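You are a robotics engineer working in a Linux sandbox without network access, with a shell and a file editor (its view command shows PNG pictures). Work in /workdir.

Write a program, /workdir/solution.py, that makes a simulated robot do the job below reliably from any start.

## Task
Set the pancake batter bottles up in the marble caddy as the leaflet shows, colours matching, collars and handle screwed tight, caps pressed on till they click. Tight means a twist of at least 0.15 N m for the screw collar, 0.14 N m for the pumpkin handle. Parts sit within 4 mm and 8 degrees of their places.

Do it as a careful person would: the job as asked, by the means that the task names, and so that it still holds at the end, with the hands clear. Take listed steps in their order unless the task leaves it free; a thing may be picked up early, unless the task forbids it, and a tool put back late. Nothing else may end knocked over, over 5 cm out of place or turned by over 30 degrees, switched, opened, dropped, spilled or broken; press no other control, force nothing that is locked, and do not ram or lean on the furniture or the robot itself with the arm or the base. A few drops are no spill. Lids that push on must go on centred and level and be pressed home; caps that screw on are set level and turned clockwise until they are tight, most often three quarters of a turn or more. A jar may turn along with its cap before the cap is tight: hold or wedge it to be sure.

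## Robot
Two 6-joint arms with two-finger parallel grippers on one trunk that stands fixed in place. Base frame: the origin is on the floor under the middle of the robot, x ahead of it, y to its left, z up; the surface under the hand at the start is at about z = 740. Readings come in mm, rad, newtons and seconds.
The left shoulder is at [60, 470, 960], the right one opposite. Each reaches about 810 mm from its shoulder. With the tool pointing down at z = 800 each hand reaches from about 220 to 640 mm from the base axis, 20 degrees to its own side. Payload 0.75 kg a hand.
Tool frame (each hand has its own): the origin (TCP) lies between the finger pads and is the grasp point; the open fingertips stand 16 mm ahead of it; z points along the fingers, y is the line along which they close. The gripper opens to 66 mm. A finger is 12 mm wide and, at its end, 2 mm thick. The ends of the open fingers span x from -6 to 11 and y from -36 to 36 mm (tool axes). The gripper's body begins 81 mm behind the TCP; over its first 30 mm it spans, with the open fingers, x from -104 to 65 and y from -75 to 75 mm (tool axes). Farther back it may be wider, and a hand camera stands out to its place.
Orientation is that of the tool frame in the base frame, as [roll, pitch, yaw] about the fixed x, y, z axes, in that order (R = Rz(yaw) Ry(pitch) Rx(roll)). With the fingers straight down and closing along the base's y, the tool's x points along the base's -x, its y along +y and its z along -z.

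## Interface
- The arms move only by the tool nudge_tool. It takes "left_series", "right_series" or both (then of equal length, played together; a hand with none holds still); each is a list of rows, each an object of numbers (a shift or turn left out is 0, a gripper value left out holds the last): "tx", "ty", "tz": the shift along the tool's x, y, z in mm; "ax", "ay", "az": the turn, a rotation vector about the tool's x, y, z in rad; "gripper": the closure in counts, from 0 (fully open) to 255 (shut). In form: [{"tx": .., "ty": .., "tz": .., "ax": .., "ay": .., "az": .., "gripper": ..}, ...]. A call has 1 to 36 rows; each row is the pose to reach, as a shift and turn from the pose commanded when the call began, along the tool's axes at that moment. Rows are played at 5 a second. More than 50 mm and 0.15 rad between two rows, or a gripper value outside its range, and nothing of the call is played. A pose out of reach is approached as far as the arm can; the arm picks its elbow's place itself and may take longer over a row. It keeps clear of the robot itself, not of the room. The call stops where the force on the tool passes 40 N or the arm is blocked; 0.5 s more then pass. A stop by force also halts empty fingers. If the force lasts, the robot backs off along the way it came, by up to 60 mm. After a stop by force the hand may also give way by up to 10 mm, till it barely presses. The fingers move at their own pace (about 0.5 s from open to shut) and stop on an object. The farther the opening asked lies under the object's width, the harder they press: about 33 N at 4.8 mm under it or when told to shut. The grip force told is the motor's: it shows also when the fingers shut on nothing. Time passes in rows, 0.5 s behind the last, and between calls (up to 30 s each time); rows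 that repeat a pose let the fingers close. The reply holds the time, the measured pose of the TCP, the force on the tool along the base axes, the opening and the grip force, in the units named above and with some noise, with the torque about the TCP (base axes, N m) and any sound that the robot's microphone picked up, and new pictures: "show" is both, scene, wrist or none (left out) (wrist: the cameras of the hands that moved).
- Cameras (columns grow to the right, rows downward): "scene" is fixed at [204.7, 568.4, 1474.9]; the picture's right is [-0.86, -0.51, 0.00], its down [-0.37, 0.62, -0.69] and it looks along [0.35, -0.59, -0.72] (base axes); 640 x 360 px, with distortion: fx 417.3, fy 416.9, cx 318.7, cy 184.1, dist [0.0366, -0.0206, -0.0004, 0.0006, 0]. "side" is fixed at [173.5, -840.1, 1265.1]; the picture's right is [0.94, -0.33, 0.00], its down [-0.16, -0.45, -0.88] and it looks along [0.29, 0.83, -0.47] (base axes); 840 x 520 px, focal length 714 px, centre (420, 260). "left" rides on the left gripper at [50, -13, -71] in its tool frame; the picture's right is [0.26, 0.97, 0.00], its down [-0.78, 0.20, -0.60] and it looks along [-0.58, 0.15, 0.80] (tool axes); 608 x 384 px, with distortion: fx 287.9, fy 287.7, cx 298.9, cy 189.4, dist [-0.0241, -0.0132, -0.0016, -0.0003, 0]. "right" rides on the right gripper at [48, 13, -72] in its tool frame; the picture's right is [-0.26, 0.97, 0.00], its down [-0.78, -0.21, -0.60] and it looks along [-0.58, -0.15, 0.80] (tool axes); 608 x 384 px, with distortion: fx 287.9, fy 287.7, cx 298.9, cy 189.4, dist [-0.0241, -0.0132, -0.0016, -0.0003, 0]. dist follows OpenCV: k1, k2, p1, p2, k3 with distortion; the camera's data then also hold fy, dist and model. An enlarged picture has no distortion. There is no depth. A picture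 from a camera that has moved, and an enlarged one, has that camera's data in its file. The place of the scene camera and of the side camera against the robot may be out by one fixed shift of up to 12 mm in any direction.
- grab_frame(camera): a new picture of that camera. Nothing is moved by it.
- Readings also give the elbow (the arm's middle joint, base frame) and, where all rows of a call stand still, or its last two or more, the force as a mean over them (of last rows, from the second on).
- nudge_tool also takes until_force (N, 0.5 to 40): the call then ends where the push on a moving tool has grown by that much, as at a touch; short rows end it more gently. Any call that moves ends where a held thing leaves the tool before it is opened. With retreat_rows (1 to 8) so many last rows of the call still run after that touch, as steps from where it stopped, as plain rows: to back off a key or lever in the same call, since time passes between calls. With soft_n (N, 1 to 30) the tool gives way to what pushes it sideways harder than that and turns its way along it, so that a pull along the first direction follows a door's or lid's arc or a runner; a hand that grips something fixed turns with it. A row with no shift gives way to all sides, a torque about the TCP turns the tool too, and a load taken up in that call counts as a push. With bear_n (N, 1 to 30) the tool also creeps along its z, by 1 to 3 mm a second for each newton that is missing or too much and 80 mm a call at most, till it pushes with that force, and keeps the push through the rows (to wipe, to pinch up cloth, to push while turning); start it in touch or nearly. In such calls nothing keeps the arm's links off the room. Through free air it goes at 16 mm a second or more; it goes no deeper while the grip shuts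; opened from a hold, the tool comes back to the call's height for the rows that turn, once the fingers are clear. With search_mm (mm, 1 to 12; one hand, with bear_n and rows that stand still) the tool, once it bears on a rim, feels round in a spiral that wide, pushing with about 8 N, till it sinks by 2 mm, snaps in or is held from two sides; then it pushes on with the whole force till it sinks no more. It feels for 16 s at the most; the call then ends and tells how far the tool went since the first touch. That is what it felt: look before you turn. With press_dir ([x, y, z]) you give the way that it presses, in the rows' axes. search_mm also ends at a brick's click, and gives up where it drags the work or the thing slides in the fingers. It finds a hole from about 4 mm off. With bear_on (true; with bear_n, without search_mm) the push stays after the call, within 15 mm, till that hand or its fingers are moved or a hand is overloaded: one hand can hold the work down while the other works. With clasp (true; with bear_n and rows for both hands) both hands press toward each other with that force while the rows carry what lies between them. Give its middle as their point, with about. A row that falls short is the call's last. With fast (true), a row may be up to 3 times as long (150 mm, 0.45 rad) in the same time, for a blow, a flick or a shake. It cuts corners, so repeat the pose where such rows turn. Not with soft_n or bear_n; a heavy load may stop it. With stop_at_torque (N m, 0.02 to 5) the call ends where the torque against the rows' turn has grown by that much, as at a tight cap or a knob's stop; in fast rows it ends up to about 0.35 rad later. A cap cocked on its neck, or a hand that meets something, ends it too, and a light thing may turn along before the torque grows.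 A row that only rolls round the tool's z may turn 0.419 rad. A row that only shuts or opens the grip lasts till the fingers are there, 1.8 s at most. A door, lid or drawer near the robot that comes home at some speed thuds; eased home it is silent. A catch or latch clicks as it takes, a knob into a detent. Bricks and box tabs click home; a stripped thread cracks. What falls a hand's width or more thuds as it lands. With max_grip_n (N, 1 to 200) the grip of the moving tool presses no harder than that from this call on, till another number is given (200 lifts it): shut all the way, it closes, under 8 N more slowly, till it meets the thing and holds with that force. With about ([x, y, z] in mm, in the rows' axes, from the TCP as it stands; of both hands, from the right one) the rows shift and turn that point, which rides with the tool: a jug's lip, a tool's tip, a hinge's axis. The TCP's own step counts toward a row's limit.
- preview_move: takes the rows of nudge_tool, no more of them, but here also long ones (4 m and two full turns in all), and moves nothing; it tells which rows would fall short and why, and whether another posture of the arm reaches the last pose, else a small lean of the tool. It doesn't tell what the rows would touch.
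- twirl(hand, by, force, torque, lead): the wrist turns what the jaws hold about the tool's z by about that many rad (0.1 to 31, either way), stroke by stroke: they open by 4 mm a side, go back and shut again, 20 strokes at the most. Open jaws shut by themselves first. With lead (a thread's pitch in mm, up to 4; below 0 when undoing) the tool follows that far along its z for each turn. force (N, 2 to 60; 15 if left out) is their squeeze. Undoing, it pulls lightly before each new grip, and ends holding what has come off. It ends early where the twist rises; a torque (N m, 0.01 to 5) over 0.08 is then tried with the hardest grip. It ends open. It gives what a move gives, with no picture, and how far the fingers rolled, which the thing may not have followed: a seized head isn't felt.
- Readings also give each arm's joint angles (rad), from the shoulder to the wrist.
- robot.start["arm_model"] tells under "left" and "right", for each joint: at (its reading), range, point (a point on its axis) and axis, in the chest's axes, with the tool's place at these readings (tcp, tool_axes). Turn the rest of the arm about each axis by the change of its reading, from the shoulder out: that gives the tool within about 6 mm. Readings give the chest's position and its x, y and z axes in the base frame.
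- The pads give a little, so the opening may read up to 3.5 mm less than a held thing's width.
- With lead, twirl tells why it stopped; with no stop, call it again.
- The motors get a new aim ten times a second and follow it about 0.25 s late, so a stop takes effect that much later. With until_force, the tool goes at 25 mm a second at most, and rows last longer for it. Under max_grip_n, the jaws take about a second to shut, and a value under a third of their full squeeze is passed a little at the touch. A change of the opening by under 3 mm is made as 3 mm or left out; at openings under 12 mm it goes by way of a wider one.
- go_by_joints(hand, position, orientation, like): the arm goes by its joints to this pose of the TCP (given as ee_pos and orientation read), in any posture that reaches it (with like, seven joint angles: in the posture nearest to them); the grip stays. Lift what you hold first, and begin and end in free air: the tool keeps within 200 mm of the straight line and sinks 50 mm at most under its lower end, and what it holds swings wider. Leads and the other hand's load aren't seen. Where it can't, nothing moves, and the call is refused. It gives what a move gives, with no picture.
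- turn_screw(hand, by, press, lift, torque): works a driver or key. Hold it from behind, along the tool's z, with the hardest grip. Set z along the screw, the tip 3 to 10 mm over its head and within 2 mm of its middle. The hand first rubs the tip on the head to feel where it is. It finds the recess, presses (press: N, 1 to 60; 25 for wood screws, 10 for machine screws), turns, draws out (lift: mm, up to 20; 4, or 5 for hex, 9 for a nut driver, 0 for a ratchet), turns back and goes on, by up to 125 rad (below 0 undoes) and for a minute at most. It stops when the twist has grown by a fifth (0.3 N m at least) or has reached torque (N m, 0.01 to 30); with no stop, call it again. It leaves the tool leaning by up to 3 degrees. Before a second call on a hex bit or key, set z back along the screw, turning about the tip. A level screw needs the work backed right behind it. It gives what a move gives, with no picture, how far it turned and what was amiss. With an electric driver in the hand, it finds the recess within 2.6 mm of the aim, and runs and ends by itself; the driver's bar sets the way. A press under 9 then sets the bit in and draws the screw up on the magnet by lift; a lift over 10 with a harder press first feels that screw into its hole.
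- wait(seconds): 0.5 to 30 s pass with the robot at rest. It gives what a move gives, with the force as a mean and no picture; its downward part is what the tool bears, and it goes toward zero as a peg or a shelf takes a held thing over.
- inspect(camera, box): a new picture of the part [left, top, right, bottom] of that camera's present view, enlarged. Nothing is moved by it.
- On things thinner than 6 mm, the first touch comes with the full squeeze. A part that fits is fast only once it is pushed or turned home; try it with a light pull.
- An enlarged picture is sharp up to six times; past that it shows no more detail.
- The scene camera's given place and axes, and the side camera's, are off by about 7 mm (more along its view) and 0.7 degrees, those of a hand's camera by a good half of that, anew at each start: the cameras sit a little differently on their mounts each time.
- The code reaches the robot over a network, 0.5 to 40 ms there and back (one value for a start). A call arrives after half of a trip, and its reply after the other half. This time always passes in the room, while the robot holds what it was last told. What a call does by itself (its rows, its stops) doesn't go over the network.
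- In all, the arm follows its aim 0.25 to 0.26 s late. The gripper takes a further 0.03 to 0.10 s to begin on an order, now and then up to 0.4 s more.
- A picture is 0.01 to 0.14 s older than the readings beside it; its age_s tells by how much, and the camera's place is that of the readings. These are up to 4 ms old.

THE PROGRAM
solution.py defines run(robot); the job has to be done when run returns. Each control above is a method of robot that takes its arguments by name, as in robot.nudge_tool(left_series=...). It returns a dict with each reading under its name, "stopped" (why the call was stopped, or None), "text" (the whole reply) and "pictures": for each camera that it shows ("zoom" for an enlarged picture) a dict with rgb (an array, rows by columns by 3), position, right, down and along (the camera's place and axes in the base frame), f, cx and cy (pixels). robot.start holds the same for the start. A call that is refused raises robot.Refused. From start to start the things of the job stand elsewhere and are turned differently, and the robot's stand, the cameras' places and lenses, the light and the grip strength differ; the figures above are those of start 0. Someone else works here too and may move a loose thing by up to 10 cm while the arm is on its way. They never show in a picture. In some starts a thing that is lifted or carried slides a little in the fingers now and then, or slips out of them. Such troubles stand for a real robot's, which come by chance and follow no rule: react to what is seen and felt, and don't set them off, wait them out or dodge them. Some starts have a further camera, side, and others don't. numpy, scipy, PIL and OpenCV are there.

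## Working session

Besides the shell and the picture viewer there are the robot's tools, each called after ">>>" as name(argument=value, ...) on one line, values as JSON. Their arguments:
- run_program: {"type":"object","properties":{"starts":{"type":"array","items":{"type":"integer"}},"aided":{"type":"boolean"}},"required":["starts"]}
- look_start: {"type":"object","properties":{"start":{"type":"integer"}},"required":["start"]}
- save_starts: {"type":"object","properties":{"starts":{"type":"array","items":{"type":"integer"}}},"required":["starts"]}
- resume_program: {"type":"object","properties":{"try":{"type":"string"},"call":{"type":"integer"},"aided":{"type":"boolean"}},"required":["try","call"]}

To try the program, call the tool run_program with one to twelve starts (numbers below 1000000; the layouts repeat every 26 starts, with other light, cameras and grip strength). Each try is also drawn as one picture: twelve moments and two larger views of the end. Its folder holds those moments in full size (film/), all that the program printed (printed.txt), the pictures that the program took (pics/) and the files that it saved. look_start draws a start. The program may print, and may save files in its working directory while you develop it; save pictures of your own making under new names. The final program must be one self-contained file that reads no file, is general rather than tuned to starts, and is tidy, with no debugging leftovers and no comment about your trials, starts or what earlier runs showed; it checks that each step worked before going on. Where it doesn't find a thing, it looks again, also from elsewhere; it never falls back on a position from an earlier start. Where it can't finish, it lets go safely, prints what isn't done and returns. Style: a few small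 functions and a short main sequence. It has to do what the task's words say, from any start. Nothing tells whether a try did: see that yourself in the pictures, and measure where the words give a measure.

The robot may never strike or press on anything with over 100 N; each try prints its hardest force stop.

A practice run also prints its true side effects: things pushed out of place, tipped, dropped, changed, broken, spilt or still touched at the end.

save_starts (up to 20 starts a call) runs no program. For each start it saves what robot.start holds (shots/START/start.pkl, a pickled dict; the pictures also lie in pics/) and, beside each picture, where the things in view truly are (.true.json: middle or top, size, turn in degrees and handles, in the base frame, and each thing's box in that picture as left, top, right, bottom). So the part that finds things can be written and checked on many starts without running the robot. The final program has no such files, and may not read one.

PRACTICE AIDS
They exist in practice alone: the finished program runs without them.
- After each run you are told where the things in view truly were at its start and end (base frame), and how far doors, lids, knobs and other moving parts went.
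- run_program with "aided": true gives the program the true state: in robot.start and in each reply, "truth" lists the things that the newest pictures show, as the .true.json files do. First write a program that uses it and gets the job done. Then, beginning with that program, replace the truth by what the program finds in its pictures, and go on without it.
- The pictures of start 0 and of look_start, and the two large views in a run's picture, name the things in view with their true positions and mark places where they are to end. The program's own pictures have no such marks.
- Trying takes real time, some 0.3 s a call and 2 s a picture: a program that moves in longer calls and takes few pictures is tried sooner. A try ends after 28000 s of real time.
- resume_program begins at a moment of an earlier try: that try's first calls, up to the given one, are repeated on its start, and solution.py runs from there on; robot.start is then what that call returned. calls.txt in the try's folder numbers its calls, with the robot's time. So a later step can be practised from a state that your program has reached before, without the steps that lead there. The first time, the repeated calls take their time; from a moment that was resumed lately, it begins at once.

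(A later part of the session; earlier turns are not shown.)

```bash
cd /workdir; cat src/10_geom.py src/20_arm.py src/25_shapes.py
```

```text
"""Sets up the pancake batter set: bottles, nozzles, collars, caps, then the handle.

Lengths are in mm and angles in rad, in the base frame. Poses are 4 x 4 matrices.
"""
import functools
import itertools
from collections import namedtuple

import cv2
import numpy as np
from scipy.ndimage import gaussian_filter, maximum_filter
from scipy.spatial import ConvexHull, cKDTree
from scipy.spatial.transform import Rotation

TABLE = 740.0
UP = np.array([0.0, 0.0, 1.0])
DEG = np.pi / 180


class Failed(Exception):
    """A step did not work."""


# ---------------------------------------------------------------- poses

def dot(a, b):
    return sum(a[..., i] * b[..., i] for i in range(a.shape[-1]))


def unit(v):
    return v / np.sqrt(dot(v, v))[..., None]


def shift(x=0.0, y=0.0, z=0.0):
    pose = np.eye(4)
    pose[:3, 3] = x, y, z
    return pose


def turn(axis, angle):
    """Turn about the x, y or z axis (0, 1, 2); an array of angles gives an array of poses."""
    pose = np.tile(np.eye(4), np.shape(angle) + (1, 1))
    i, j = (axis + 1) % 3, (axis + 2) % 3
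    pose[..., i, i] = pose[..., j, j] = np.cos(angle)
    pose[..., j, i], pose[..., i, j] = np.sin(angle), -np.sin(angle)
    return pose


def as_pose(step):
    """The pose made of a shift and a rotation vector."""
    pose = shift(*step[:3])
    pose[:3, :3] = Rotation.from_rotvec(step[3:]).as_matrix()
    return pose


def as_step(pose):
    return np.r_[pose[:3, 3], Rotation.from_matrix(pose[:3, :3]).as_rotvec()]


def carry(pose, points):
    return points @ np.swapaxes(pose[..., :3, :3], -1, -2) + pose[..., None, :3, 3]


def between(a, b, share):
    return a @ as_pose(as_step(np.linalg.inv(a) @ b) * share)


def pointing(heading, tilt):
    """Fingers down, leaning by tilt toward heading, closing level, the camera underneath."""
    return turn(2, heading) @ turn(1, np.pi - tilt)


def about(point, pose):
    """The motion of a pose, taken about this point."""
    return shift(*point) @ pose @ shift(*-point)


def lean(pose):
    return np.arccos(np.clip(pose[2, 2], -1, 1))


def spin(pose):
    return np.arctan2(pose[1, 0] - pose[0, 1], pose[0, 0] + pose[1, 1])


# ---------------------------------------------------------------- arms

UPPER_ARM, FOREARM, HAND_LENGTH = np.array([60.0, 0.0, 300.0]), 300.0, 199.7
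JOINT_LOW = np.array([-2.9, -1.6, 0.42, -2.8, 0.2, -2.8])
JOINT_HIGH = np.array([2.9, 1.19, 2.85, 2.8, 2.05, 2.8])
STIFFNESS = np.array([43.0, 265.0, 227.0, 10.4, 37.0, 10.4])
LEAD = np.array([0.9, 0.7, 0.8, 0.9, 0.9, 0.9])
WRIST = [3, 4, 5]
ROW_KEYS = ("tx", "ty", "tz", "ax", "ay", "az")
OPEN = 66.0


def links(shoulder, q):
    """Poses of the elbow, the wrist and the tool at the joint angles q."""
    q = np.moveaxis(q, -1, 0)
    elbow = shift(*shoulder) @ turn(2, q[0]) @ turn(1, q[1]) @ shift(*UPPER_ARM)
    wrist = elbow @ turn(1, q[2]) @ shift(z=FOREARM)
    return elbow, wrist, wrist @ turn(2, q[3]) @ turn(1, q[4]) @ turn(2, q[5]) @ shift(z=HAND_LENGTH)


def joints_for(shoulder, tool):
    """Joint angles (elbow up, wrist bent down) of tool poses; NaN where out of reach."""
    reach = tool[..., :3, 3] - HAND_LENGTH * tool[..., :3, 2] - shoulder
    span, upper = np.linalg.norm(reach, axis=-1), np.linalg.norm(UPPER_ARM)
    waist, slope = np.arctan2(reach[..., 1], reach[..., 0]), np.arccos(reach[..., 2] / span)
    with np.errstate(invalid="ignore"):
        lift = slope - np.arccos((upper ** 2 + span ** 2 - FOREARM ** 2) / (2 * upper * span))
        fore = slope + np.arccos((FOREARM ** 2 + span ** 2 - upper ** 2) / (2 * FOREARM * span))
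    lift = lift - np.arctan2(UPPER_ARM[0], UPPER_ARM[2])
    m = turn(1, -fore) @ turn(2, -waist) @ tool
    return np.stack([waist, lift, fore - lift, np.arctan2(m[..., 1, 2], m[..., 0, 2]),
                     np.arccos(np.clip(m[..., 2, 2], -1, 1)), np.arctan2(m[..., 2, 1], -m[..., 2, 0])], -1)


class Arm:
    """One arm. q holds the joint angles as read, aim the commanded ones, zero the encoders' errors."""

    def __init__(self, robot, name):
        self.robot, self.name, self.side = robot, name, 1 if name == "left" else -1
        self.shoulder = np.add(robot.start["chest position"], robot.start["arm_model"][name]["point"][1])
        self.zero, self.mount, self.stand = np.zeros(6), np.eye(4), np.eye(4)
        self.held, self.grasp = None, None
        self.read(robot.start)
        self.aim = self.q - self.sag(self.q)
        self.eye = np.linalg.inv(self.forward(self.q)) @ camera_pose(robot.start["pictures"][name])

    def forward(self, q):
        return self.stand @ links(self.shoulder, q)[2]

    def solve(self, tool):
        """The readings at which the tool truly has this pose."""
        return joints_for(self.shoulder, np.linalg.inv(self.stand) @ tool) - self.zero

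    @property
    def tool(self):
        return self.forward(self.q + self.zero)

    @property
    def tip(self):
        """The foot of what is held, else the TCP, in the tool's axes."""
        return self.grasp[:3, 3] if self.held else np.zeros(3)

    def read(self, reply):
        get = lambda key: np.array(reply[f"{self.name}_{key}"], float)
        told = shift(*get("ee_pos"))
        told[:3, :3] = Rotation.from_euler("xyz", get("orientation")).as_matrix()
        coarse = np.delete(get("joint angles"), 2) * [-self.side, 1, 1, -self.side, 1, -self.side]
        step = np.r_[as_step(np.linalg.inv(self.forward(coarse)) @ self.stand @ told), np.zeros(6)]
        weight = 1 / np.repeat([0.1, 0.001, 0.003], [3, 3, 6])
        self.q = coarse + np.linalg.lstsq(np.r_[self.jacobian(coarse), np.eye(6)] * weight[:, None], step * weight)[0]
        self.force, self.torque = get("force"), get("ft_torque")
        self.width, self.squeeze = float(get("grip_width")), float(get("finger_force"))

    def jacobian(self, q):
        """The tool's motion, in its own axes, for a turn of each joint."""
        moved = np.linalg.inv(self.forward(q)) @ self.forward(q + 1e-5 * np.eye(6))
        return np.array([as_step(m) for m in moved]).T / 1e-5

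    def sag(self, q):
        """How far the joints hang off their aim under the arm's weight."""
        elbow, wrist, tool = (np.hypot(*(link[:2, 3] - self.shoulder[:2])) for link in links(self.shoulder, q))
        return np.array([0, 2.6e-5 * (elbow + wrist) + 1.0e-5 * tool, 0.007, 0, 0.004, 0])

    def slack(self, q):
        """How far the joints trail their aim by friction."""
        return np.array([0.004, 0.55 * self.sag(q)[1], 0.008, 0.003, 0.003, 0.005])

    def aims(self, path):
        """The aims that lead the joints along the path in spite of sag and friction."""
        at, lead, aims = self.q, np.zeros(6), []
        for q in path:
            moves = np.abs(q - at) > 0.001
            at, lead = np.where(moves, q, at), np.where(moves, np.sign(q - at), lead)
            aims.append(q - self.sag(q) + LEAD * lead * self.slack(q))
        return aims

    def rows(self, aims, width=None):
        back = np.linalg.inv(self.forward(self.aim))
        grip = {} if width is None else {"gripper": round(255 * (1 - width / OPEN))}
        return [dict(zip(ROW_KEYS, as_step(back @ self.forward(aim)).tolist()), **grip) for aim in aims]

    def rest_aim(self, travel):
        """After a free move, the readings tell where the aim must lie."""
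        centre, slack = self.q - self.sag(self.q), self.slack(self.q)
        lead = np.clip(self.aim - centre, -1.3 * slack, 1.3 * slack)
        self.aim = centre + np.where(np.abs(travel) > 0.01, (lead + np.sign(travel) * slack) / 2, lead)

    def play(self, aims, width=None, **options):
        """Plays the aims as rows, and gives the last reply's text."""
        for i in range(0, len(aims), 36):
            reply = self.robot.nudge_tool(**{self.name + "_series": self.rows(aims[i:i + 36], width)}, **options)
            self.read(reply)
            self.aim = self.q - self.sag(self.q) if reply["stopped"] else aims[i:i + 36][-1]
            if reply["stopped"]:
                raise Failed(f"the {self.name} arm was stopped: {reply['stopped']}")
        return reply["text"]

    def sweep(self, start, goal, mm=40, rad=0.12):
        """Joint angles on the straight way from start to goal, a row apart."""
        fine = self.forward(np.linspace(start, goal, 9))
        steps = np.array([as_step(s) for s in np.linalg.inv(fine[:-1]) @ fine[1:]])
        count = 8 * max(np.linalg.norm(steps[:, :3], axis=1).max() / mm, np.linalg.norm(steps[:, 3:], axis=1).max() / rad,
                        np.abs(goal - start).max() / 1.6)
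        return list(np.linspace(start, goal, int(count) + 2)[1:])

    def line(self, start, goal, mm=20):
        """Joint angles that take the tool along a straight line, a row apart."""
        step = as_step(np.linalg.inv(start) @ goal)
        count = int(max(np.linalg.norm(step[:3]) / mm, np.linalg.norm(step[3:]) / 0.1)) + 1
        path = [self.solve(between(start, goal, (i + 1) / count)) for i in range(count)]
        if np.isnan(path).any():
            raise Failed(f"out of the {self.name} arm's reach")
        return path

    def shifted(self, move, joints):
        """The turn of these joints alone that shifts the tip by move (x, y and perhaps z) and turns the tool least."""
        step, jacobian = np.zeros(6), self.jacobian(self.q + self.zero)[:, joints]
        tip = self.tool[:3, :3] @ (jacobian[:3] + np.cross(jacobian[3:].T, self.tip).T)
        step[joints] = np.linalg.lstsq(np.r_[tip[:len(move)], 5 * jacobian[3:]], np.r_[move, 0, 0, 0])[0]
        return step

    def follow(self, path, width=None):
        """Moves through free air, with the fingers first set to the width if one is given."""
        before = path[-2] if len(path) > 1 else self.q
        self.play([self.aim] * (width is not None) + self.aims(path + path[-1:]), width)
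        self.rest_aim(path[-1] - before)

    def move(self, goal, width=None, mm=20):
        self.follow(self.line(self.tool, goal, mm), width)

    def settle(self, goal, across=0.5, height=2.0):
        """Brings the tip to where it is with the tool at the goal; the wrist, which sticks least, does the last of it."""
        for tries_left in range(10, 0, -1):
            miss = (goal - self.tool)[:3] @ np.r_[self.tip, 1]
            twist = np.linalg.norm(as_step(np.linalg.inv(self.tool) @ goal)[3:])
            if tries_left > 3 and (np.hypot(*miss[:2]) > 3 or abs(miss[2]) > height or twist > 1.3 * DEG):
                self.move(goal, mm=10)
            elif np.hypot(*miss[:2]) > across:
                self.follow([self.q + self.shifted(miss[:2], WRIST)])
            else:
                return

    def strain(self, q, force):
        """How far the aim has to lie beyond q for the tool to push down with this force."""
        torque = -force * (self.forward(q)[:3, :3] @ self.jacobian(q)[:3])[2] / 1000
        return torque / STIFFNESS

    def grip(self, width, force=200):
        self.play([self.aim], width, max_grip_n=force)


# ---------------------------------------------------------------- shapes

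TONES = {"purple": (0.3, -1.0, 0.7), "green": (-0.4, 1.0, -0.6), "orange": (0.8, -0.3, -0.5), "dark": (-0.3, -0.3, -0.3)}
COLOURS = ("purple", "green", "orange")
POCKETS = {"purple": (58.0, 0.0), "green": (-29.0, -50.2), "orange": (-29.0, 50.2)}
DOTS = {"purple": (58.5, 36.8), "green": (-64.6, -35.1), "orange": (-64.6, 35.1)}

# grip: the height on its axis at which a part is gripped; width: its width there; past: how far the fingertips reach past.
# Heights of its foot in the caddy: home in the end, loose when just set on, lip where it can catch, over all beneath it.
# rests: the leans, in degrees, at which it can come to rest on the table.
Part = namedtuple("Part", "grip width past home loose lip over rests")
PARTS = {"bottle": Part(98.0, 27.0, 9.0, 8.0, 8.0, 35.0, 36.0, (0, 90)),
         "nozzle": Part(34.0, 8.0, 5.0, 110.0, 110.0, 118.0, 118.0, (0, 104)),
         "collar": Part(15.0, 38.0, 7.0, 96.0, 103.0, 112.0, 148.0, (0, 90, 180)),
         "cap": Part(13.0, 16.0, 6.5, 136.3, 137.3, 148.0, 148.0, (0, 90)),
         "handle": Part(152.5, 41.0, 8.0, 35.0, 42.0, 50.0, 50.0, (85,)),
         "caddy": Part(*np.zeros(7), (0,))}


class Piece:
    """A convex piece of a thing; a flat one is a mark on it. tone names its colour, if it has a telling one."""

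    def __init__(self, points, tone=None):
        self.points, self.tone = np.array(points, float), tone
        self.middle = self.points.mean(0)
        self.radius = np.linalg.norm(self.points - self.middle, axis=1).max()
        self.flat = np.ptp(self.points[:, 2]) < 0.01
        self.planes = None if self.flat else np.unique(ConvexHull(self.points).equations.round(4), axis=0)

    def hides(self, eye, points, margin):
        """Which of the points lie behind this piece, grown by the margin; all in its own axes."""
        start = self.planes @ np.r_[eye, 1] - margin
        slope = self.planes[:, :3] @ (points - eye).T + 1e-9
        reach = -start[:, None] / slope
        return np.where(slope < 0, reach, 0).max(0) < np.where(slope > 0, reach, 1).min(0).clip(None, 1)


def turned(*profile, at=(0.0, 0.0), sides=40):
    """Points of a turned piece from its (radius, height) pairs."""
    angle = np.arange(sides) * 2 * np.pi / sides
    return np.concatenate([np.c_[at[0] + r * np.cos(angle), at[1] + r * np.sin(angle), np.full(sides, z)] for r, z in profile])


def square(half, corner, z, at=(0.0, 0.0)):
    points = turned((corner, z), sides=20) @ turn(2, np.pi / 20)[:3, :3]
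    points[:, :2] += np.sign(points[:, :2]) * (half - corner) + at
    return points


def pieces_of(kind, colour):
    if kind == "bottle":
        return [Piece(np.r_[square(21, 5, 0), square(22, 6, 2), square(22, 6, 74), turned((14, 86))], colour),
                Piece(turned((13.5, 86), (13.5, 102))), Piece(turned((8.2, 102), (8.2, 108), (6.2, 110)))]
    if kind == "nozzle":
        return [Piece(turned((13, 0), (13, 2))), Piece(turned((10.5, 2), (10.5, 11), (6, 26))),
                Piece(turned((4, 26), (4, 37), (3, 38)))]
    if kind == "collar":
        return [Piece(turned((19, 0), (19, 18), (18, 20)), colour), Piece(turned((11.2, 20))), Piece(turned((14.5, 0)))]
    if kind == "cap":
        return [Piece(turned((8, 0), (8, 17), (6, 21)), colour)]
    if kind == "handle":
        bulge = [(20.7 * np.cos(a), 152.5 + 17.7 * np.sin(a)) for a in np.linspace(-1.25, 1.25, 9)]
        return [Piece(turned(*bulge), "orange"), Piece(turned((8, 0), (8, 136)), "dark")]
    return [Piece(turned((99.6, 0), (99.6, 35), sides=90)), Piece(turned((3.9, 35), (3.9, 48.5), (2.7, 50))),
            *(Piece(square(22.5, 0.1, 33.8, at), "dark") for at in POCKETS.values()),
            *(Piece(turned((6, 35.5), at=at), colour) for colour, at in DOTS.items())]


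class Thing:
    """A thing of the set. Its z is its own axis, from the middle of its foot. seat is its pose in the caddy, once there."""

    def __init__(self, kind, colour=None, pose=None):
        self.kind, self.colour, self.pose, self.seat = kind, colour, pose, None
        self.part, self.pieces = PARTS[kind], pieces_of(kind, colour)

    @property
    def points(self):
        return np.concatenate([piece.points for piece in self.pieces])

    @property
    def pivot(self):
        return self.pose[:3, 3] + self.part.grip * self.pose[:3, 2]

    def step(self, step):
        """Shifts the thing, and turns it about the point where it is gripped."""
        self.pose = about(self.pivot, as_pose(step)) @ self.pose

    def __str__(self):
        return f"{self.colour or ''} {self.kind}".strip()


def joined(first, *rest):
    """One thing made of several that stand on each other."""
    whole = Thing(first.kind, first.colour, first.pose)
    whole.pieces += [Piece(carry(np.linalg.inv(first.pose) @ t.pose, p.points), p.tone) for t in rest for p in t.pieces]
    return whole


def solids_of(things):
    return [(piece, thing.pose) for thing in things for piece in thing.pieces if not piece.flat]


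def columns(things):
    """Things as upright columns (x, y, radius, top) that hold them."""
    found = []
    for piece, pose in solids_of(things):
        points, along = carry(pose, piece.points), piece.points[:, 2]
        count = 1 + int(np.ptp(along) * np.sin(lean(pose)) / 15)
        middles = carry(pose, np.outer(along.min() + np.ptp(along) * (np.arange(count) + 0.5) / count, UP))
        radius = np.linalg.norm(points[:, None, :2] - middles[:, :2], axis=2).min(1).max()
        found += [(*middle[:2], radius, points[:, 2].max()) for middle in middles]
    return np.reshape(found, (-1, 4))


def clearance(points, blocks):
    """The least gap between each set of points and the columns."""
    gap = np.full(points.shape[:-2], 100.0)
    low, high = points.min(-2), points.max(-2)
    for x, y, radius, top in blocks:
        near = (np.maximum(low[..., :2] - (x, y), (x, y) - high[..., :2]).max(-1) < radius + 40) & (low[..., 2] < top + 40)
        if near.any():
            some = points[near]
            own = np.maximum(np.hypot(some[..., 0] - x, some[..., 1] - y) - radius, some[..., 2] - top)
            gap[near] = np.minimum(gap[near], own.min(-1))
    return gap


FINGER = Piece([(-3, 0, 16), (9, 0, 16), (-3, 2, 16), (9, 2, 16), (31, 0, -50), (31, 22, -50), (-25, 0, -50), (-25, 22, -50)])


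def fingers(tool, width):
    return [(FINGER, tool @ np.diag([1, side, 1, 1]) @ shift(y=width / 2)) for side in (1, -1)]
```

```bash
cd /workdir; cat src/30_view.py src/40_calib.py src/50_fit.py src/55_find.py
```

```text
# ---------------------------------------------------------------- pictures

def camera_pose(picture):
    pose = shift(*picture["position"])
    pose[:3, :3] = Rotation.from_matrix(np.c_[picture["right"], picture["down"], picture["along"]]).as_matrix()
    return pose


@functools.lru_cache(40)
def blurred(view, width):
    return cv2.GaussianBlur(view.rgb.astype(np.float32), (0, 0), width)


class View:
    """A picture from a hand's camera, freed of distortion."""

    def __init__(self, arm, picture, arms):
        self.arm, self.hands = arm, {a: (a.q, a.width) for a in (arm, *arms)}
        self.on_tool = np.linalg.inv(arm.forward(arm.q)) @ arm.stand @ camera_pose(picture)
        self.focal = np.array([picture["f"], picture.get("fy", picture["f"])])
        self.centre = np.array([picture["cx"], picture["cy"]])
        self.rgb, self.drift = picture["rgb"], np.zeros(3)
        self.size = np.array(self.rgb.shape[1::-1])
        if "dist" in picture:
            lens = np.r_[np.c_[np.diag(self.focal), self.centre], [[0, 0, 1]]]
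            self.rgb = cv2.undistort(self.rgb, lens, np.array(picture["dist"], float))
        self.place()

    def place(self):
        """Works out where the camera and the fingers were, by the arms' calibration."""
        tools = {arm: arm.forward(q + arm.zero) for arm, (q, _) in self.hands.items()}
        self.fingers = [f for arm, (_, width) in self.hands.items() for f in fingers(tools[arm], width)]
        self.pose = shift(*self.drift) @ tools[self.arm] @ self.arm.mount @ self.on_tool
        self.inverse, self.eye = np.linalg.inv(self.pose), self.pose[:3, 3]
        return self.pose

    def project(self, points):
        seen = carry(self.inverse, points)
        return seen[..., :2] / np.maximum(seen[..., 2:], 1.0) * self.focal + self.centre

    def rays(self, pixels):
        """Directions of pixels in the camera's axes."""
        return unit(np.c_[(pixels - self.centre) / self.focal, np.ones(len(pixels))])

    def scale(self, point):
        """Pixels to a millimetre at this point."""
        return self.focal[0] / np.linalg.norm(point - self.eye)

    def blurred(self, width):
        return blurred(self, np.exp(round(3 * np.log(width)) / 3))

    def clear(self, things=()):
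        """A mask of what the hand's own fingers and these things leave free."""
        mask = np.ones(self.rgb.shape[:2], np.uint8)
        for margin, solids in ((9, self.fingers[:2]), (3, solids_of(things))):
            for piece, pose in solids:
                cv2.fillConvexPoly(mask, cv2.convexHull(self.project(carry(pose, piece.points)).astype(np.int32)), 0)
            mask = cv2.erode(mask, np.ones((2 * margin + 1,) * 2))
        return mask

    def shows(self, points, solids=()):
        """Which points are in the picture, and behind no finger and none of the solids."""
        seen = (np.abs(self.project(points) - self.size / 2) < self.size / 2 - 5).all(-1)
        ways = unit(points - self.eye)
        for margin, group in ((1.5, self.fingers), (-0.15, solids)):
            for piece, pose in group:
                middle = pose[:3, :3] @ piece.middle + pose[:3, 3] - self.eye
                near = seen & (middle @ middle - (ways @ middle) ** 2 < (piece.radius + 3) ** 2)
                if near.any():
                    own = carry(np.linalg.inv(pose), np.r_[[self.eye], points[near]])
                    seen[near] = ~piece.hides(own[0], own[1:], margin)
        return seen


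# ---------------------------------------------------------------- calibration

def features(view):
    grey = cv2.cvtColor(view.rgb, cv2.COLOR_RGB2GRAY)
    keys, words = cv2.SIFT_create(1200, contrastThreshold=0.02).detectAndCompute(grey, view.clear())
    if len(keys) < 20:
        return None
    return view.rays(np.array([key.pt for key in keys]) - 0.25), np.sqrt(words / words.sum(1, keepdims=True))


def matches(first, second):
    """The rays in which two views see the same spots."""
    likeness = first[1] @ second[1].T
    best, gap = likeness.argmax(1), 1 - np.partition(likeness, -2, axis=1)[:, -2:]
    sure = (gap[:, 1] < 0.6 * gap[:, 0]) & (likeness.argmax(0)[best] == np.arange(len(best)))
    return np.stack([first[0][sure], second[0][best[sure]]], 1)


class Sightings:
    """Spots that two views have in common, as pairs of rays."""

    def __init__(self, views):
        found = [(i, spots) for i, spots in enumerate(map(features, views)) if spots]
        pairs = [((i, j), matches(a, b)) for (i, a), (j, b) in itertools.combinations(found, 2)]
        pairs = [(pair, rays) for pair, rays in pairs if len(rays) >= 12]
        if len(pairs) < len(views):
            raise Failed("the pictures have too little in common")
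        self.views, self.rays = views, np.concatenate([rays for _, rays in pairs])
        self.index = np.concatenate([np.tile(pair, (len(rays), 1)) for pair, rays in pairs])

    def lines(self):
        poses = np.array([view.place() for view in self.views])[self.index]
        return poses[..., :3, 3], np.einsum("nvij,nvj->nvi", poses[..., :3, :3], self.rays)

    def misses(self):
        """By how many pixels the two rays of each spot miss each other."""
        places, ways = self.lines()
        normals = np.cross(unit(places[:, :1] - places[:, 1:]), ways)
        return np.einsum("ni,ni->n", normals[:, 0], ways[:, 1]) / np.linalg.norm(normals, axis=(1, 2)) * self.views[0].focal[0]

    def points(self):
        """Where the rays meet, for the spots that were seen from well apart and have neighbours."""
        places, ways = self.lines()
        normal = np.cross(ways[:, 0], ways[:, 1])
        far = np.einsum("ni,ni->n", np.cross(places[:, 1] - places[:, 0], ways[:, 1]), normal) / (normal ** 2).sum(1)
        good = (np.abs(self.misses()) < 0.5) & (np.linalg.norm(normal, axis=1) > 0.25) & (far > 120)
        points = (places[:, 0] + far[:, None] * ways[:, 0])[good]
        points = points[np.unique(points // 6, axis=0, return_index=True)[1]]
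        return points[cKDTree(points).query_ball_point(points, 20, return_length=True) >= 5]


def calibrate(arms, sightings):
    """Finds the encoders' and the camera mounts' errors that make the views agree."""
    spread = np.tile(np.repeat([0.02, 0.05, 3.0, 0.008], 3), 2)

    def misses(x):
        for arm, errors in zip(arms, (x * spread).reshape(2, 12)):
            arm.zero, arm.mount = errors[:6], as_pose(errors[6:])
        return sightings.misses()

    x = np.zeros(24)
    for scale in np.geomspace(20, 0.3, 24):
        miss = misses(x)
        slope = np.array([misses(x + 1e-3 * e) - miss for e in np.eye(24)]) / 1e-3
        weight = 0.1 / (scale ** 2 + miss ** 2)
        x = x - np.linalg.solve(slope * weight @ slope.T + np.eye(24), slope @ (weight * miss) + x)
    if np.median(np.abs(misses(x))) > 1:
        raise Failed("the cameras can't be brought to agree")


# ---------------------------------------------------------------- fitting shapes to pictures

def outline(thing, view, others=(), spacing=1.5):
    """The thing's edges as the view would show them: points, their outward normals in the picture, and tones."""
    found, solids = [], solids_of([thing, *others])
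    for piece in thing.pieces:
        corners = carry(thing.pose, piece.points)
        pixels = view.project(corners)
        ring = cv2.convexHull(pixels.astype(np.float32), returnPoints=False)[:, 0]
        corners, sides = corners[np.r_[ring, ring[0]]], np.diff(pixels[np.r_[ring, ring[0]]], axis=0)
        way = np.r_[0, np.cumsum(np.linalg.norm(sides, axis=1) + 1e-6)]
        stops = np.arange(0.1, way[-1], max(spacing * view.scale(corners[0]), way[-1] / 100, 2))
        points = np.stack([np.interp(stops, way, c) for c in corners.T], 1)
        normals = unit(sides[np.searchsorted(way, stops) - 1] + 1e-9) @ [[0, -1], [1, 0]]
        outward = piece.flat * (1 if piece.middle[2] > 1 else -1)
        found.append(np.c_[points, normals, np.tile((*TONES.get(piece.tone, (0, 0, 0)), outward), (len(stops), 1))])
    found = np.concatenate(found)
    lifted = found[:, :3] + 2 * found[:, 8:] * thing.pose[:3, 2]
    return np.split(found[view.shows(lifted, solids), :8], [3, 5], axis=1)


def contrast(picture, pixels, normals, tones):
    """How clearly an edge with these normals, and this tone inside it, runs through the pixels."""
    def rise(way):
        inner, outer = (np.add(pixels, side * way, dtype=np.float32) for side in (-0.7, 0.7))
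        return cv2.remap(picture, inner, None, cv2.INTER_LINEAR) - cv2.remap(picture, outer, None, cv2.INTER_LINEAR)

    across, along, tones = rise(normals), rise(normals @ [[0, 1], [-1, 0]]), tones.astype(np.float32)
    return np.where(tones.any(-1), dot(across, tones) - 0.5 * np.abs(dot(along, tones)),
                    (np.sqrt(dot(across, across)) - np.sqrt(dot(along, along))) / 1.7)


def slopes(thing, view, points):
    """How the points' pixels move with each of the six steps of the thing's pose."""
    axes = np.eye(3)[:, None]
    moves = np.concatenate([axes + 0 * points, np.cross(axes, points - thing.pivot)])
    return np.moveaxis(view.project(points + 1e-3 * moves) - view.project(points), 0, -1) / 1e-3


def agreement(thing, views, others=(), steps=np.zeros((1, 6)), blur=0.5):
    """How much of the thing's outline the views bear out, for each small step of its pose."""
    total, count = np.zeros(len(steps)), 15
    for view in views:
        points, normals, tones = outline(thing, view, others, 3.0)
        if len(points) > 3:
            width = max(blur * view.scale(points[0]), 0.8)
            pixels = view.project(points) + (slopes(thing, view, points) @ steps.T).transpose(2, 0, 1)
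            total += np.tanh(contrast(view.blurred(width), pixels, normals, tones) * width / 6).sum(1)
            count += len(points)
    return total / count


def search(thing, views, doubt, others=()):
    """Tries many poses within the doubt, ever more finely, and keeps the one that agrees best."""
    draws = np.random.default_rng(0).normal(size=(4, 1000, 6))
    draws[:, 0] = 0
    for draw, share in zip(draws, (1.0, 0.6, 0.3, 0.15)):
        steps = draw * share * doubt
        scores = agreement(thing, views, others, steps, max(0.3 * share * max(doubt[:3]), 0.4))
        thing.step(steps[np.argmax(scores - 0.005 * (draw ** 2).sum(1))])


def edges_near(view, pixels, normals, tones, near):
    """How far along its normal each pixel lies from an edge, and how clear that edge is."""
    scan, width = np.linspace(-2.5, 2.5, 21) * near, max(near / 3, 0.8)
    edge = contrast(view.blurred(width), pixels + scan[:, None, None] * normals, normals, tones) * width
    peak = (edge[1:-1] > edge[:-2]) & (edge[1:-1] >= edge[2:])
    clear = peak * np.tanh(edge[1:-1].clip(0) / 10) * np.exp(-0.5 * (scan[1:-1, None] / near) ** 2)
    best, each = clear.argmax(0), np.arange(len(pixels))
    low, top, high = (edge[best + i, each] for i in range(3))
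    fine = np.clip((high - low) / np.maximum(4 * top - 2 * low - 2 * high, 1e-6), -1, 1)
    return scan[best + 1] + (scan[1] - scan[0]) * fine, clear[best, each]


def refine(thing, views, doubt, others=()):
    """Moves the thing's outline onto the edges nearby."""
    moved, prior = np.zeros(6), np.maximum(doubt, 1e-5) ** -2.0
    for reach in (1.2, 0.8, 0.5, 0.35, 0.3):
        normal, pull = np.diag(prior), -moved * prior
        for view in views:
            points, normals, tones = outline(thing, view, others)
            if len(points) > 3:
                scale = view.scale(points[0])
                miss, clear = edges_near(view, view.project(points), normals, tones, max(reach * scale, 0.8))
                rows = np.einsum("ni,nij->nj", normals, slopes(thing, view, points))
                weight = clear / (1 + (0.4 * scale) ** 2)
                normal, pull = normal + rows.T * weight @ rows, pull + rows.T @ (weight * miss)
        step = np.linalg.solve(normal, pull)
        moved += step
        thing.step(step)


def fit(thing, views, doubt, others=()):
    """Fits the thing's pose to the views; doubt holds how far it may be off in each of the six steps."""
    search(thing, views, np.array(doubt), others)
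    refine(thing, views, np.array(doubt), others)
    return agreement(thing, views, others)[0]


def register(view, landmark, others):
    """Shifts the view's camera so that it shows the landmark where it is known to be."""
    known = landmark.pose
    score = fit(landmark, [view], (2, 2, 1.5, 0, 0, 0), others)
    view.drift, landmark.pose = (known - landmark.pose)[:3, 3], known
    view.place()
    return score


# ---------------------------------------------------------------- finding things

HUES = {"purple": (0.5, 0.86), "green": (-0.45, -0.89), "orange": (0.6, -0.8)}
CELL = 4.0
GRID = np.stack(np.meshgrid(np.arange(180, 900, CELL), np.arange(-680, 680, CELL), indexing="ij"), -1)
LAYERS = np.array([10.0, 22.0, 35.0, 55.0, 75.0, 95.0])


def marks(view, known):
    """For each pixel: whether it has each of the colours, whether there are edges about it, whether it shows the room."""
    picture, clear = np.log(view.blurred(1.0) + 8), view.clear(known)
    chroma = picture[..., ::2] - picture[..., 1:2]
    chroma -= np.median(chroma[clear > 0], axis=0)
    least = np.maximum(0.9 * np.linalg.norm(chroma, axis=2), 0.3)
    span = cv2.morphologyEx(picture.mean(2), cv2.MORPH_GRADIENT, np.ones((5, 5)))
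    busy = cv2.GaussianBlur(np.minimum(span / 0.25, 1), (0, 0), 2)
    return [(mark * clear).astype(np.float32) for mark in (*(chroma @ hue > least for hue in HUES.values()), busy, 1)]


def votes(views, known):
    """For each colour and for edges: the share of the views that show it at each place of each layer over the table."""
    total = np.zeros((5, len(LAYERS), *GRID.shape[:2]))
    for view in views:
        found = marks(view, known)
        for i, height in enumerate(LAYERS):
            points = np.dstack([GRID, np.full(GRID.shape[:2], TABLE + height)])
            pixels = view.project(points).astype(np.float32)
            weight = 200 / np.linalg.norm(points - view.eye, axis=2)
            total[:, i] += [weight * cv2.remap(mark, pixels, None, cv2.INTER_LINEAR) for mark in found]
    return dict(zip((*HUES, "busy"), total[:4] / (total[4] + 0.3)))


def likely_spots(thing, shares, blocks):
    """The free places that look most like the thing in colour and size."""
    if thing.kind == "caddy":
        far = np.hypot(*np.mgrid[-32:33, -32:33]) * CELL
        ring = np.exp(-((far - 99) / 5) ** 2) - 0.85 * np.exp(-((far - 116) / 5) ** 2)
        score = cv2.filter2D(shares["busy"][2], -1, ring)
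    else:
        size = np.ptp(thing.pieces[0].points[:, 0]) / CELL
        share = shares[thing.pieces[0].tone or "busy"][:2 if thing.kind in ("bottle", "handle", "nozzle") else 1].mean(0)
        score = gaussian_filter(share ** 2, size / 4) - gaussian_filter(share ** 2, size / 1.5)
    peaks = (score == maximum_filter(score, 7)) & (score > 0)
    spots = GRID[peaks][np.argsort(-score[peaks])]
    free = clearance(np.c_[spots, np.full(len(spots), TABLE)][:, None], blocks) > 0
    return spots[free][:20 if thing.kind == "nozzle" else 8]


def resting_poses(thing, spot):
    """The ways in which the thing may rest on the table, with its main piece over the spot."""
    for tilt in thing.part.rests:
        tipped = turn(1, tilt * DEG) @ shift(z=-thing.pieces[0].middle[2])
        period = 360 if tilt % 180 or thing.kind == "caddy" else 90 if thing.kind == "bottle" else 1
        for heading in range(0, period, 10 if thing.kind in ("caddy", "handle") else 20):
            yield shift(*spot, TABLE - carry(tipped, thing.points)[:, 2].min()) @ turn(2, heading * DEG) @ tipped


def resting_doubt(thing, across, up):
    """How far the pose of a resting thing may be off."""
    round_ = np.sin(lean(thing.pose)) < 0.3 and thing.kind not in ("bottle", "caddy")
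    tilt = 0.01 * across if thing.kind == "handle" else 0
    return across, across, up, tilt, tilt, 0 if round_ else across * min(1 / np.ptp(thing.points) * 3, 0.04)


def best_views(views, point, count):
    """The views that show the point largest."""
    return sorted((v for v in views if v.shows(point[None])[0]), key=lambda v: -v.scale(point))[:count]


def try_spot(thing, spot, views, others):
    """The two likeliest ways in which the thing rests at the spot, each with how well the views bear it out."""
    draws, near, tried = np.random.default_rng(0).normal(size=(200, 6)), best_views(views, np.r_[spot, TABLE + 20], 6), []
    for thing.pose in resting_poses(thing, spot):
        steps = draws * resting_doubt(thing, 4, 2)
        scores = agreement(thing, near, (), steps, 2.0)
        thing.step(steps[scores.argmax()])
        tried.append((scores.max() + 0.1 * (lean(thing.pose) < 0.3), thing.pose))
    for _, thing.pose in sorted(tried, key=lambda pair: -pair[0])[:2]:
        score = fit(thing, best_views(views, thing.pivot + 20 * UP, 12), resting_doubt(thing, 3, 2), others)
        yield score * (clearance(carry(thing.pose, thing.pieces[0].middle[None]), columns(others)) > 0), thing.pose


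def find(thing, views, shares, others):
    """Puts the thing where the views bear it out best, and tells how well they do."""
    found = [(0.0, shift())]
    for spot in likely_spots(thing, shares, columns(others)):
        found += try_spot(thing, spot, views, others)
        if max(score for score, _ in found) > (0.45 if thing.kind == "nozzle" else 0.65):
            break
    score, thing.pose = max(found, key=lambda pair: pair[0] + 0.04 * pair[1][2, 2])
    return score


def clutter(shares, points, things):
    """Columns for all else on the table: what is coloured, and what has a pattern, like the leaflet."""
    coloured = np.cumprod(sum(shares[colour] for colour in HUES) > 0.6, axis=0).sum(0)
    points = np.r_[points, np.c_[GRID[coloured > 0], TABLE + 10 + LAYERS[coloured[coloured > 0] - 1]]]
    inside = ((points[:, :2] > GRID[10, 0]) & (points[:, :2] < GRID[-1, -1])).all(1) & (points[:, 2] > TABLE + 15)
    points = points[inside & (clearance(points[:, None], columns(things) + (0, 0, 10, 10)) > 0)]
    points = points[np.argsort(-points[:, 2])]
    points = points[np.unique(points[:, :2] // 12, axis=0, return_index=True)[1]]
    return np.c_[points[:, :2], np.full(len(points), 12), points[:, 2] + 5]
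```

```bash
cd /workdir; cat src/60_plan.py src/70_cell.py
```

```text
# ---------------------------------------------------------------- planning

HEADINGS = np.arange(0, 360, 5) * DEG
SLANTS = np.arange(-120, 136, 5) * DEG
HOVER = 45.0

Transfer = namedtuple("Transfer", "ease arm slant heading end_heading")


def grasp(part, heading, slant):
    """The tool's pose in the axes of a part that it grips."""
    return shift(z=part.grip) @ pointing(heading, slant) @ shift(x=-2, z=part.past - 16)


def opening(part):
    return part.width + (20 if part.width < 35 else 14)


def hand_points(arm, width):
    """Points on the outside of a hand, in the tool's axes."""
    finger = [(x, width / 2 + y, 16 - 66 * t) for t in np.linspace(0, 1, 7) for x, y in
              ((8 + 23 * t, 0), (8 + 23 * t, 2 + 20 * t), (-3 - 22 * t, 2 + 20 * t))]
    finger += [(28, width / 2 + y, -68) for y in (0, 15, 30)]
    rail = [(x, y, z) for x, z in ((28, -81), (28, -103), (-28, -81)) for y in np.linspace(-75, 75, 11)]
    camera = [(x, y - 13 * arm.side, z) for x, z in ((40, -76), (54, -68), (63, -80), (52, -90)) for y in (-8, 0, 8)]
    body = [(x, y, z) for x, z in ((-65, -81), (-104, -81), (-104, -135), (35, -130), (35, -170)) for y in (-22, 0, 22)]
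    return np.array(finger + [(x, -y, z) for x, y, z in finger] + rail + camera + body)


def arm_points(arm, q):
    """Points on the outside of the hand and the forearm at these joint angles."""
    _, wrist, tool = (arm.stand @ link for link in links(arm.shoulder, np.array(q) + arm.zero))
    forearm = turned(*((35, z) for z in np.arange(20, -FOREARM, -40)), sides=4)
    return np.concatenate([carry(tool, hand_points(arm, OPEN)), carry(wrist, forearm)], -2).reshape(-1, 3)


def freedom(arm, tools):
    """How far the joints are from their limits at these poses; below 0 where they can't be reached."""
    q = arm.solve(tools)
    return np.nan_to_num(np.minimum(q - JOINT_LOW, JOINT_HIGH - q).min(-1), nan=-1.0)


def ease(arm, tools, width, blocks, rise=HOVER):
    """How comfortably the hand gets down to these poses: 1 is plenty of room, below 0 it can't."""
    room = np.minimum(freedom(arm, tools), freedom(arm, shift(z=rise) @ tools)) / 0.25
    able, hand = room > 0, hand_points(arm, width)
    points = carry(tools[able], hand)
    floor = np.where(hand[:, 2] > 0, 4 * (points[..., 2] - TABLE), points[..., 2] - TABLE)
    room[able] = np.minimum(room[able], (np.minimum(clearance(points, blocks), floor.min(-1)) - 4) / 12)
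    return np.minimum(room, 1 + room / 20)


def grasp_ease(arm, thing, pose, blocks, rise=HOVER):
    """The ease of each grasp, by slant and heading, on the thing at this pose."""
    tools = pose @ grasp(thing.part, HEADINGS, SLANTS[:, None])
    askew = np.maximum(np.abs(tools[..., 2, 1]) * (2 if thing.kind == "handle" else 8), 2 * tools[..., 2, 0])
    return np.minimum(ease(arm, tools, opening(thing.part), blocks, rise), 1.2 - askew)


def carry_ease(arm, tools, blocks):
    """The ease of these poses for the hand with what it holds."""
    room = clearance(carry(tools @ arm.grasp, arm.held.points[::5]), blocks) / 30
    return np.minimum(ease(arm, tools, opening(arm.held.part), blocks), room)


def best_transfer(thing, starts, ends):
    """The arm and grasp that serve best at both ends; starts and ends hold each arm's grasp_ease."""
    found, headings = [], HEADINGS.reshape(4 if thing.kind == "bottle" else len(HEADINGS), -1)
    for arm in starts:
        start, end = (table[arm].reshape(len(SLANTS), *headings.shape) for table in (starts, ends))
        both = np.minimum(start.max(1), end.max(1))
        i, j = np.unravel_index(np.argmax(both - 0.3 * np.abs(SLANTS[:, None] - 0.3)), both.shape)
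        found.append(Transfer(both[i, j], arm, SLANTS[i], *(headings[table[i, :, j].argmax(), j] for table in (start, end))))
    return max(found, key=lambda way: way.ease - 0.3 * abs(way.slant - 0.3))


def best_stroke(tables):
    """The arm and slant with the widest free swing round a part, and the headings of a clockwise stroke."""
    found = []
    for (arm, table), steps in itertools.product(tables.items(), range(2, 15)):
        least = np.min([np.roll(table, -i, axis=1) for i in range(steps + 1)], axis=0)
        score = np.minimum(least, 0.05) * 40 + np.minimum(least, 0.7) + 0.7 * np.log(steps) - 0.3 * np.abs(SLANTS[:, None])
        i, j = np.unravel_index(score.argmax(), score.shape)
        found.append((score[i, j], least[i, j], arm, SLANTS[i], HEADINGS[j] + HEADINGS[steps::-1]))
    _, least, *stroke = max(found, key=lambda each: each[0])
    if least < 0:
        raise Failed("no room to turn it")
    return stroke


def raised(arm, tool, height):
    """The pose lifted to this height, and drawn in where the arm could not reach it."""
    tool = shift(z=max(height - tool[2, 3], 0)) @ tool
    wrist = tool[:3, 3] - HAND_LENGTH * tool[:3, 2] - arm.shoulder
    excess = 1 - np.sqrt(595 ** 2 - wrist[2] ** 2) / np.hypot(*wrist[:2])
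    return shift(*(-max(excess, 0) * wrist[:2])) @ tool


def route(arm, goal, blocks):
    """Joint angles that take the hand, and what it holds, to the goal over whatever stands between."""
    points = hand_points(arm, arm.width if arm.held else OPEN)
    if arm.held:
        points = np.r_[points, carry(arm.grasp, arm.held.points[::5])]
    start, best = arm.tool, (0, None, None)
    for height in np.arange(min(start[2, 3], goal[2, 3]), 1100, 15):
        first, last = raised(arm, start, height), raised(arm, goal, height)
        swept = carry(arm.forward(np.linspace(arm.solve(first), arm.solve(last), 30) + arm.zero), points)
        gap = min(swept[..., 2].min() - TABLE, clearance(swept, blocks).min())
        if gap > best[0] + 1:
            best = gap, first, last
        if best[0] > 22:
            break
    _, first, last = best
    if first is None:
        raise Failed(f"no way there for the {arm.name} arm")
    return arm.line(start, first) + arm.sweep(arm.solve(first), arm.solve(last)) + arm.line(last, goal)


# ---------------------------------------------------------------- the work cell

# Survey poses of the left hand, mirrored for the right: x, y, z, then heading inward, tilt and roll in degrees.
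SURVEY = [(270, 170, 1020, 25, -10, 0), (380, 140, 1000, 0, 5, 0), (440, 160, 930, 12, 35, 0), (480, 135, 920, 68, 38, 0),
          (490, 230, 960, 45, 15, 25), (560, 330, 960, 25, 15, -20), (560, 420, 970, -15, 10, 0), (420, 400, 940, 50, 30, 0),
          (290, 420, 1020, 5, -5, 0), (250, 300, 1000, 70, 0, 0), (350, 260, 930, 20, 15, -45), (330, 200, 1060, 40, 15, 30)]
PARK = (330, 400, 1000, 20, 10, 0)


def station(arm, x, y, z, heading, tilt, roll):
    return shift(x, arm.side * y, z) @ pointing(-arm.side * heading * DEG, tilt * DEG) @ turn(2, arm.side * roll * DEG)


class Cell:
    """The robot, and what it knows of the table."""

    def __init__(self, robot):
        self.robot, self.arms = robot, [Arm(robot, "left"), Arm(robot, "right")]
        self.caddy, self.clutter, self.watcher = Thing("caddy"), np.zeros((0, 4)), None
        self.things = [self.caddy, *(Thing(kind, colour) for kind in ("bottle", "collar", "cap") for colour in COLOURS),
                       Thing("handle"), *(Thing("nozzle") for _ in COLOURS)]

    def other(self, arm):
        return self.arms[arm is self.arms[0]]

    def besides(self, *things):
        return [thing for thing in self.things if thing not in things and thing.pose is not None]

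    def blocks(self, *without):
        return np.r_[columns(self.besides(*without)), self.clutter]

    def stack(self, pose):
        """The parts that are set up at this place of the caddy."""
        return [t for t in self.things if t.seat is not None and np.hypot(*(t.pose - pose)[:2, 3]) < 15]

    def eases(self, thing, pose, rise=HOVER):
        blocks = self.blocks(thing, *self.stack(pose))
        return {arm: grasp_ease(arm, thing, pose, blocks, rise) for arm in self.arms}

    def go(self, arm, goal, width=None):
        arm.follow(route(arm, goal, self.blocks(arm.held)), width)

    def park(self, arm):
        if np.linalg.norm((arm.tool - station(arm, *PARK))[:3, 3]) > 30:
            self.go(arm, station(arm, *PARK), OPEN)

    def survey(self):
        """Moves both hands through the survey poses, and gives the pictures from each."""
        views = []
        for place in SURVEY:
            paths = [arm.sweep(arm.q, arm.solve(station(arm, *place))) for arm in self.arms]
            aims = [arm.aims(path + path[-1:] * (max(map(len, paths)) + 1 - len(path))) for arm, path in zip(self.arms, paths)]
            reply = self.robot.nudge_tool(**{arm.name + "_series": arm.rows(a) for arm, a in zip(self.arms, aims)}, show="wrist")
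            for arm, path, a in zip(self.arms, paths, aims):
                arm.aim, travel = a[-1], path[-1] - arm.q
                arm.read(reply)
                arm.rest_aim(travel)
            views += [View(arm, reply["pictures"][arm.name], self.arms) for arm in self.arms]
        return views

    def level(self, views):
        """Corrects the arms' stand so that the things stand on a level table."""
        upright = [thing for thing in self.besides() if lean(thing.pose) < 0.1]
        feet, weight = np.array([thing.pose[:3, 3] for thing in upright]), np.ones(len(upright))
        rows = np.c_[feet[:, :2], weight]
        for _ in range(5):
            a, b, c = np.linalg.lstsq(rows * weight[:, None], feet[:, 2] * weight)[0]
            weight = 1 / np.hypot(1, rows @ (a, b, c) - feet[:, 2])
        stand = shift(z=TABLE) @ as_pose(np.r_[0, 0, 0, -b, a, 0]) @ shift(z=-c)
        for arm in self.arms:
            arm.stand = stand
        for thing in self.besides():
            thing.pose = stand @ thing.pose
        for thing in upright:
            thing.pose = shift(*thing.pose[:2, 3], TABLE) @ turn(2, spin(thing.pose))
        for view in views:
            view.place()

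    def locate(self, views):
        """Finds the things whose place is not known."""
        for _, group in itertools.groupby([t for t in self.things if t.pose is None], lambda thing: thing.kind):
            shares = votes(views, self.besides())
            for thing in group:
                thing.score = find(thing, views, shares, self.besides(thing))

    def get_to_know(self):
        """Calibrates the arms, and finds the set and all else on the table."""
        views = self.survey()
        sightings = Sightings(views)
        calibrate(self.arms, sightings)
        self.locate(views)
        self.level(views)
        self.clutter = clutter(votes(views, self.besides()), sightings.points(), self.besides())

    def look_again(self):
        """Looks over the table, and finds anew what is no longer at its place."""
        views = self.survey()
        for thing in self.things:
            if thing.seat is not None:
                thing.pose = self.caddy.pose @ thing.seat
                continue
            near = best_views(views, thing.pivot + 20 * UP, 12)
            if fit(thing, near, resting_doubt(thing, 1.5, 0.5), self.besides(thing)) < 0.75 * thing.score:
                thing.pose = None
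                if thing is self.caddy:
                    self.locate(views)
        self.locate(views)

    def close_ups(self, arms, point, span):
        """An enlarged picture from each of the hands, span high around the point."""
        reply, views = self.robot.wait(seconds=0.5), []
        for arm in self.arms:
            arm.read(reply)
        for arm in arms:
            picture = self.robot.start["pictures"][arm.name]
            size = np.array(picture["rgb"].shape[1::-1])
            seen = carry(np.linalg.inv(arm.tool @ arm.mount @ arm.eye), point[None])[0]
            half = size / 2 * np.clip(span * picture["f"] / seen[2] / size[1], 1 / 6, 1)
            middle = np.clip(seen[:2] / seen[2] * picture["f"] + [picture["cx"], picture["cy"]], half, size - half)
            zoom = self.robot.inspect(camera=arm.name, box=np.r_[middle - half, middle + half].round().astype(int).tolist())
            views.append(View(arm, zoom["pictures"]["zoom"], self.arms))
        return views

    def watch(self, arm, point, subjects, across):
        """Brings the idle hand's camera to a clear view of the subjects at the point, across the view from another eye."""
        self.watcher, worker = arm, self.other(arm)
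        taken = cKDTree(np.concatenate([arm_points(worker, worker.q) + height * UP for height in (-40, 0, 35)]))
        gap = lambda q: taken.query(arm_points(arm, q))[0].min()
        heading, tilt, far = np.meshgrid(HEADINGS, np.arange(10, 60, 10) * DEG, (200, 250, 300))
        tools = pointing(heading.ravel(), tilt.ravel())
        ways = (tools @ arm.eye)[:, :3, :3] @ unit(np.array([0, -0.25, 1]))
        eyes = point - ways * far.ravel()[:, None]
        tools[:, :3, 3] += eyes - (tools @ arm.eye)[:, :3, 3]
        score = np.linalg.norm(np.cross(ways, unit(point - across)), axis=1) + 0.4 * np.hypot(*ways[:, :2].T) - far.ravel() / 1000
        score = np.where(ease(arm, tools, OPEN, self.blocks() + (0, 0, 10, 10), 0) > 0.7, score, -9)
        score += np.minimum(clearance(np.linspace(point - 30 * ways, eyes, 30, axis=1), self.blocks(*subjects)), 15) / 15
        for tool in tools[np.argsort(-score)[:np.sum(score > -5)]]:
            if gap(arm.solve(tool)) > 50 and gap(arm.sweep(arm.solve(tool), arm.solve(station(arm, *PARK)))) > 45:
                path = route(arm, tool, self.blocks())
                if gap(path) > min(45, gap(arm.q) - 5):
                    return arm.follow(path, OPEN)
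        raise Failed("no place to watch from")
```

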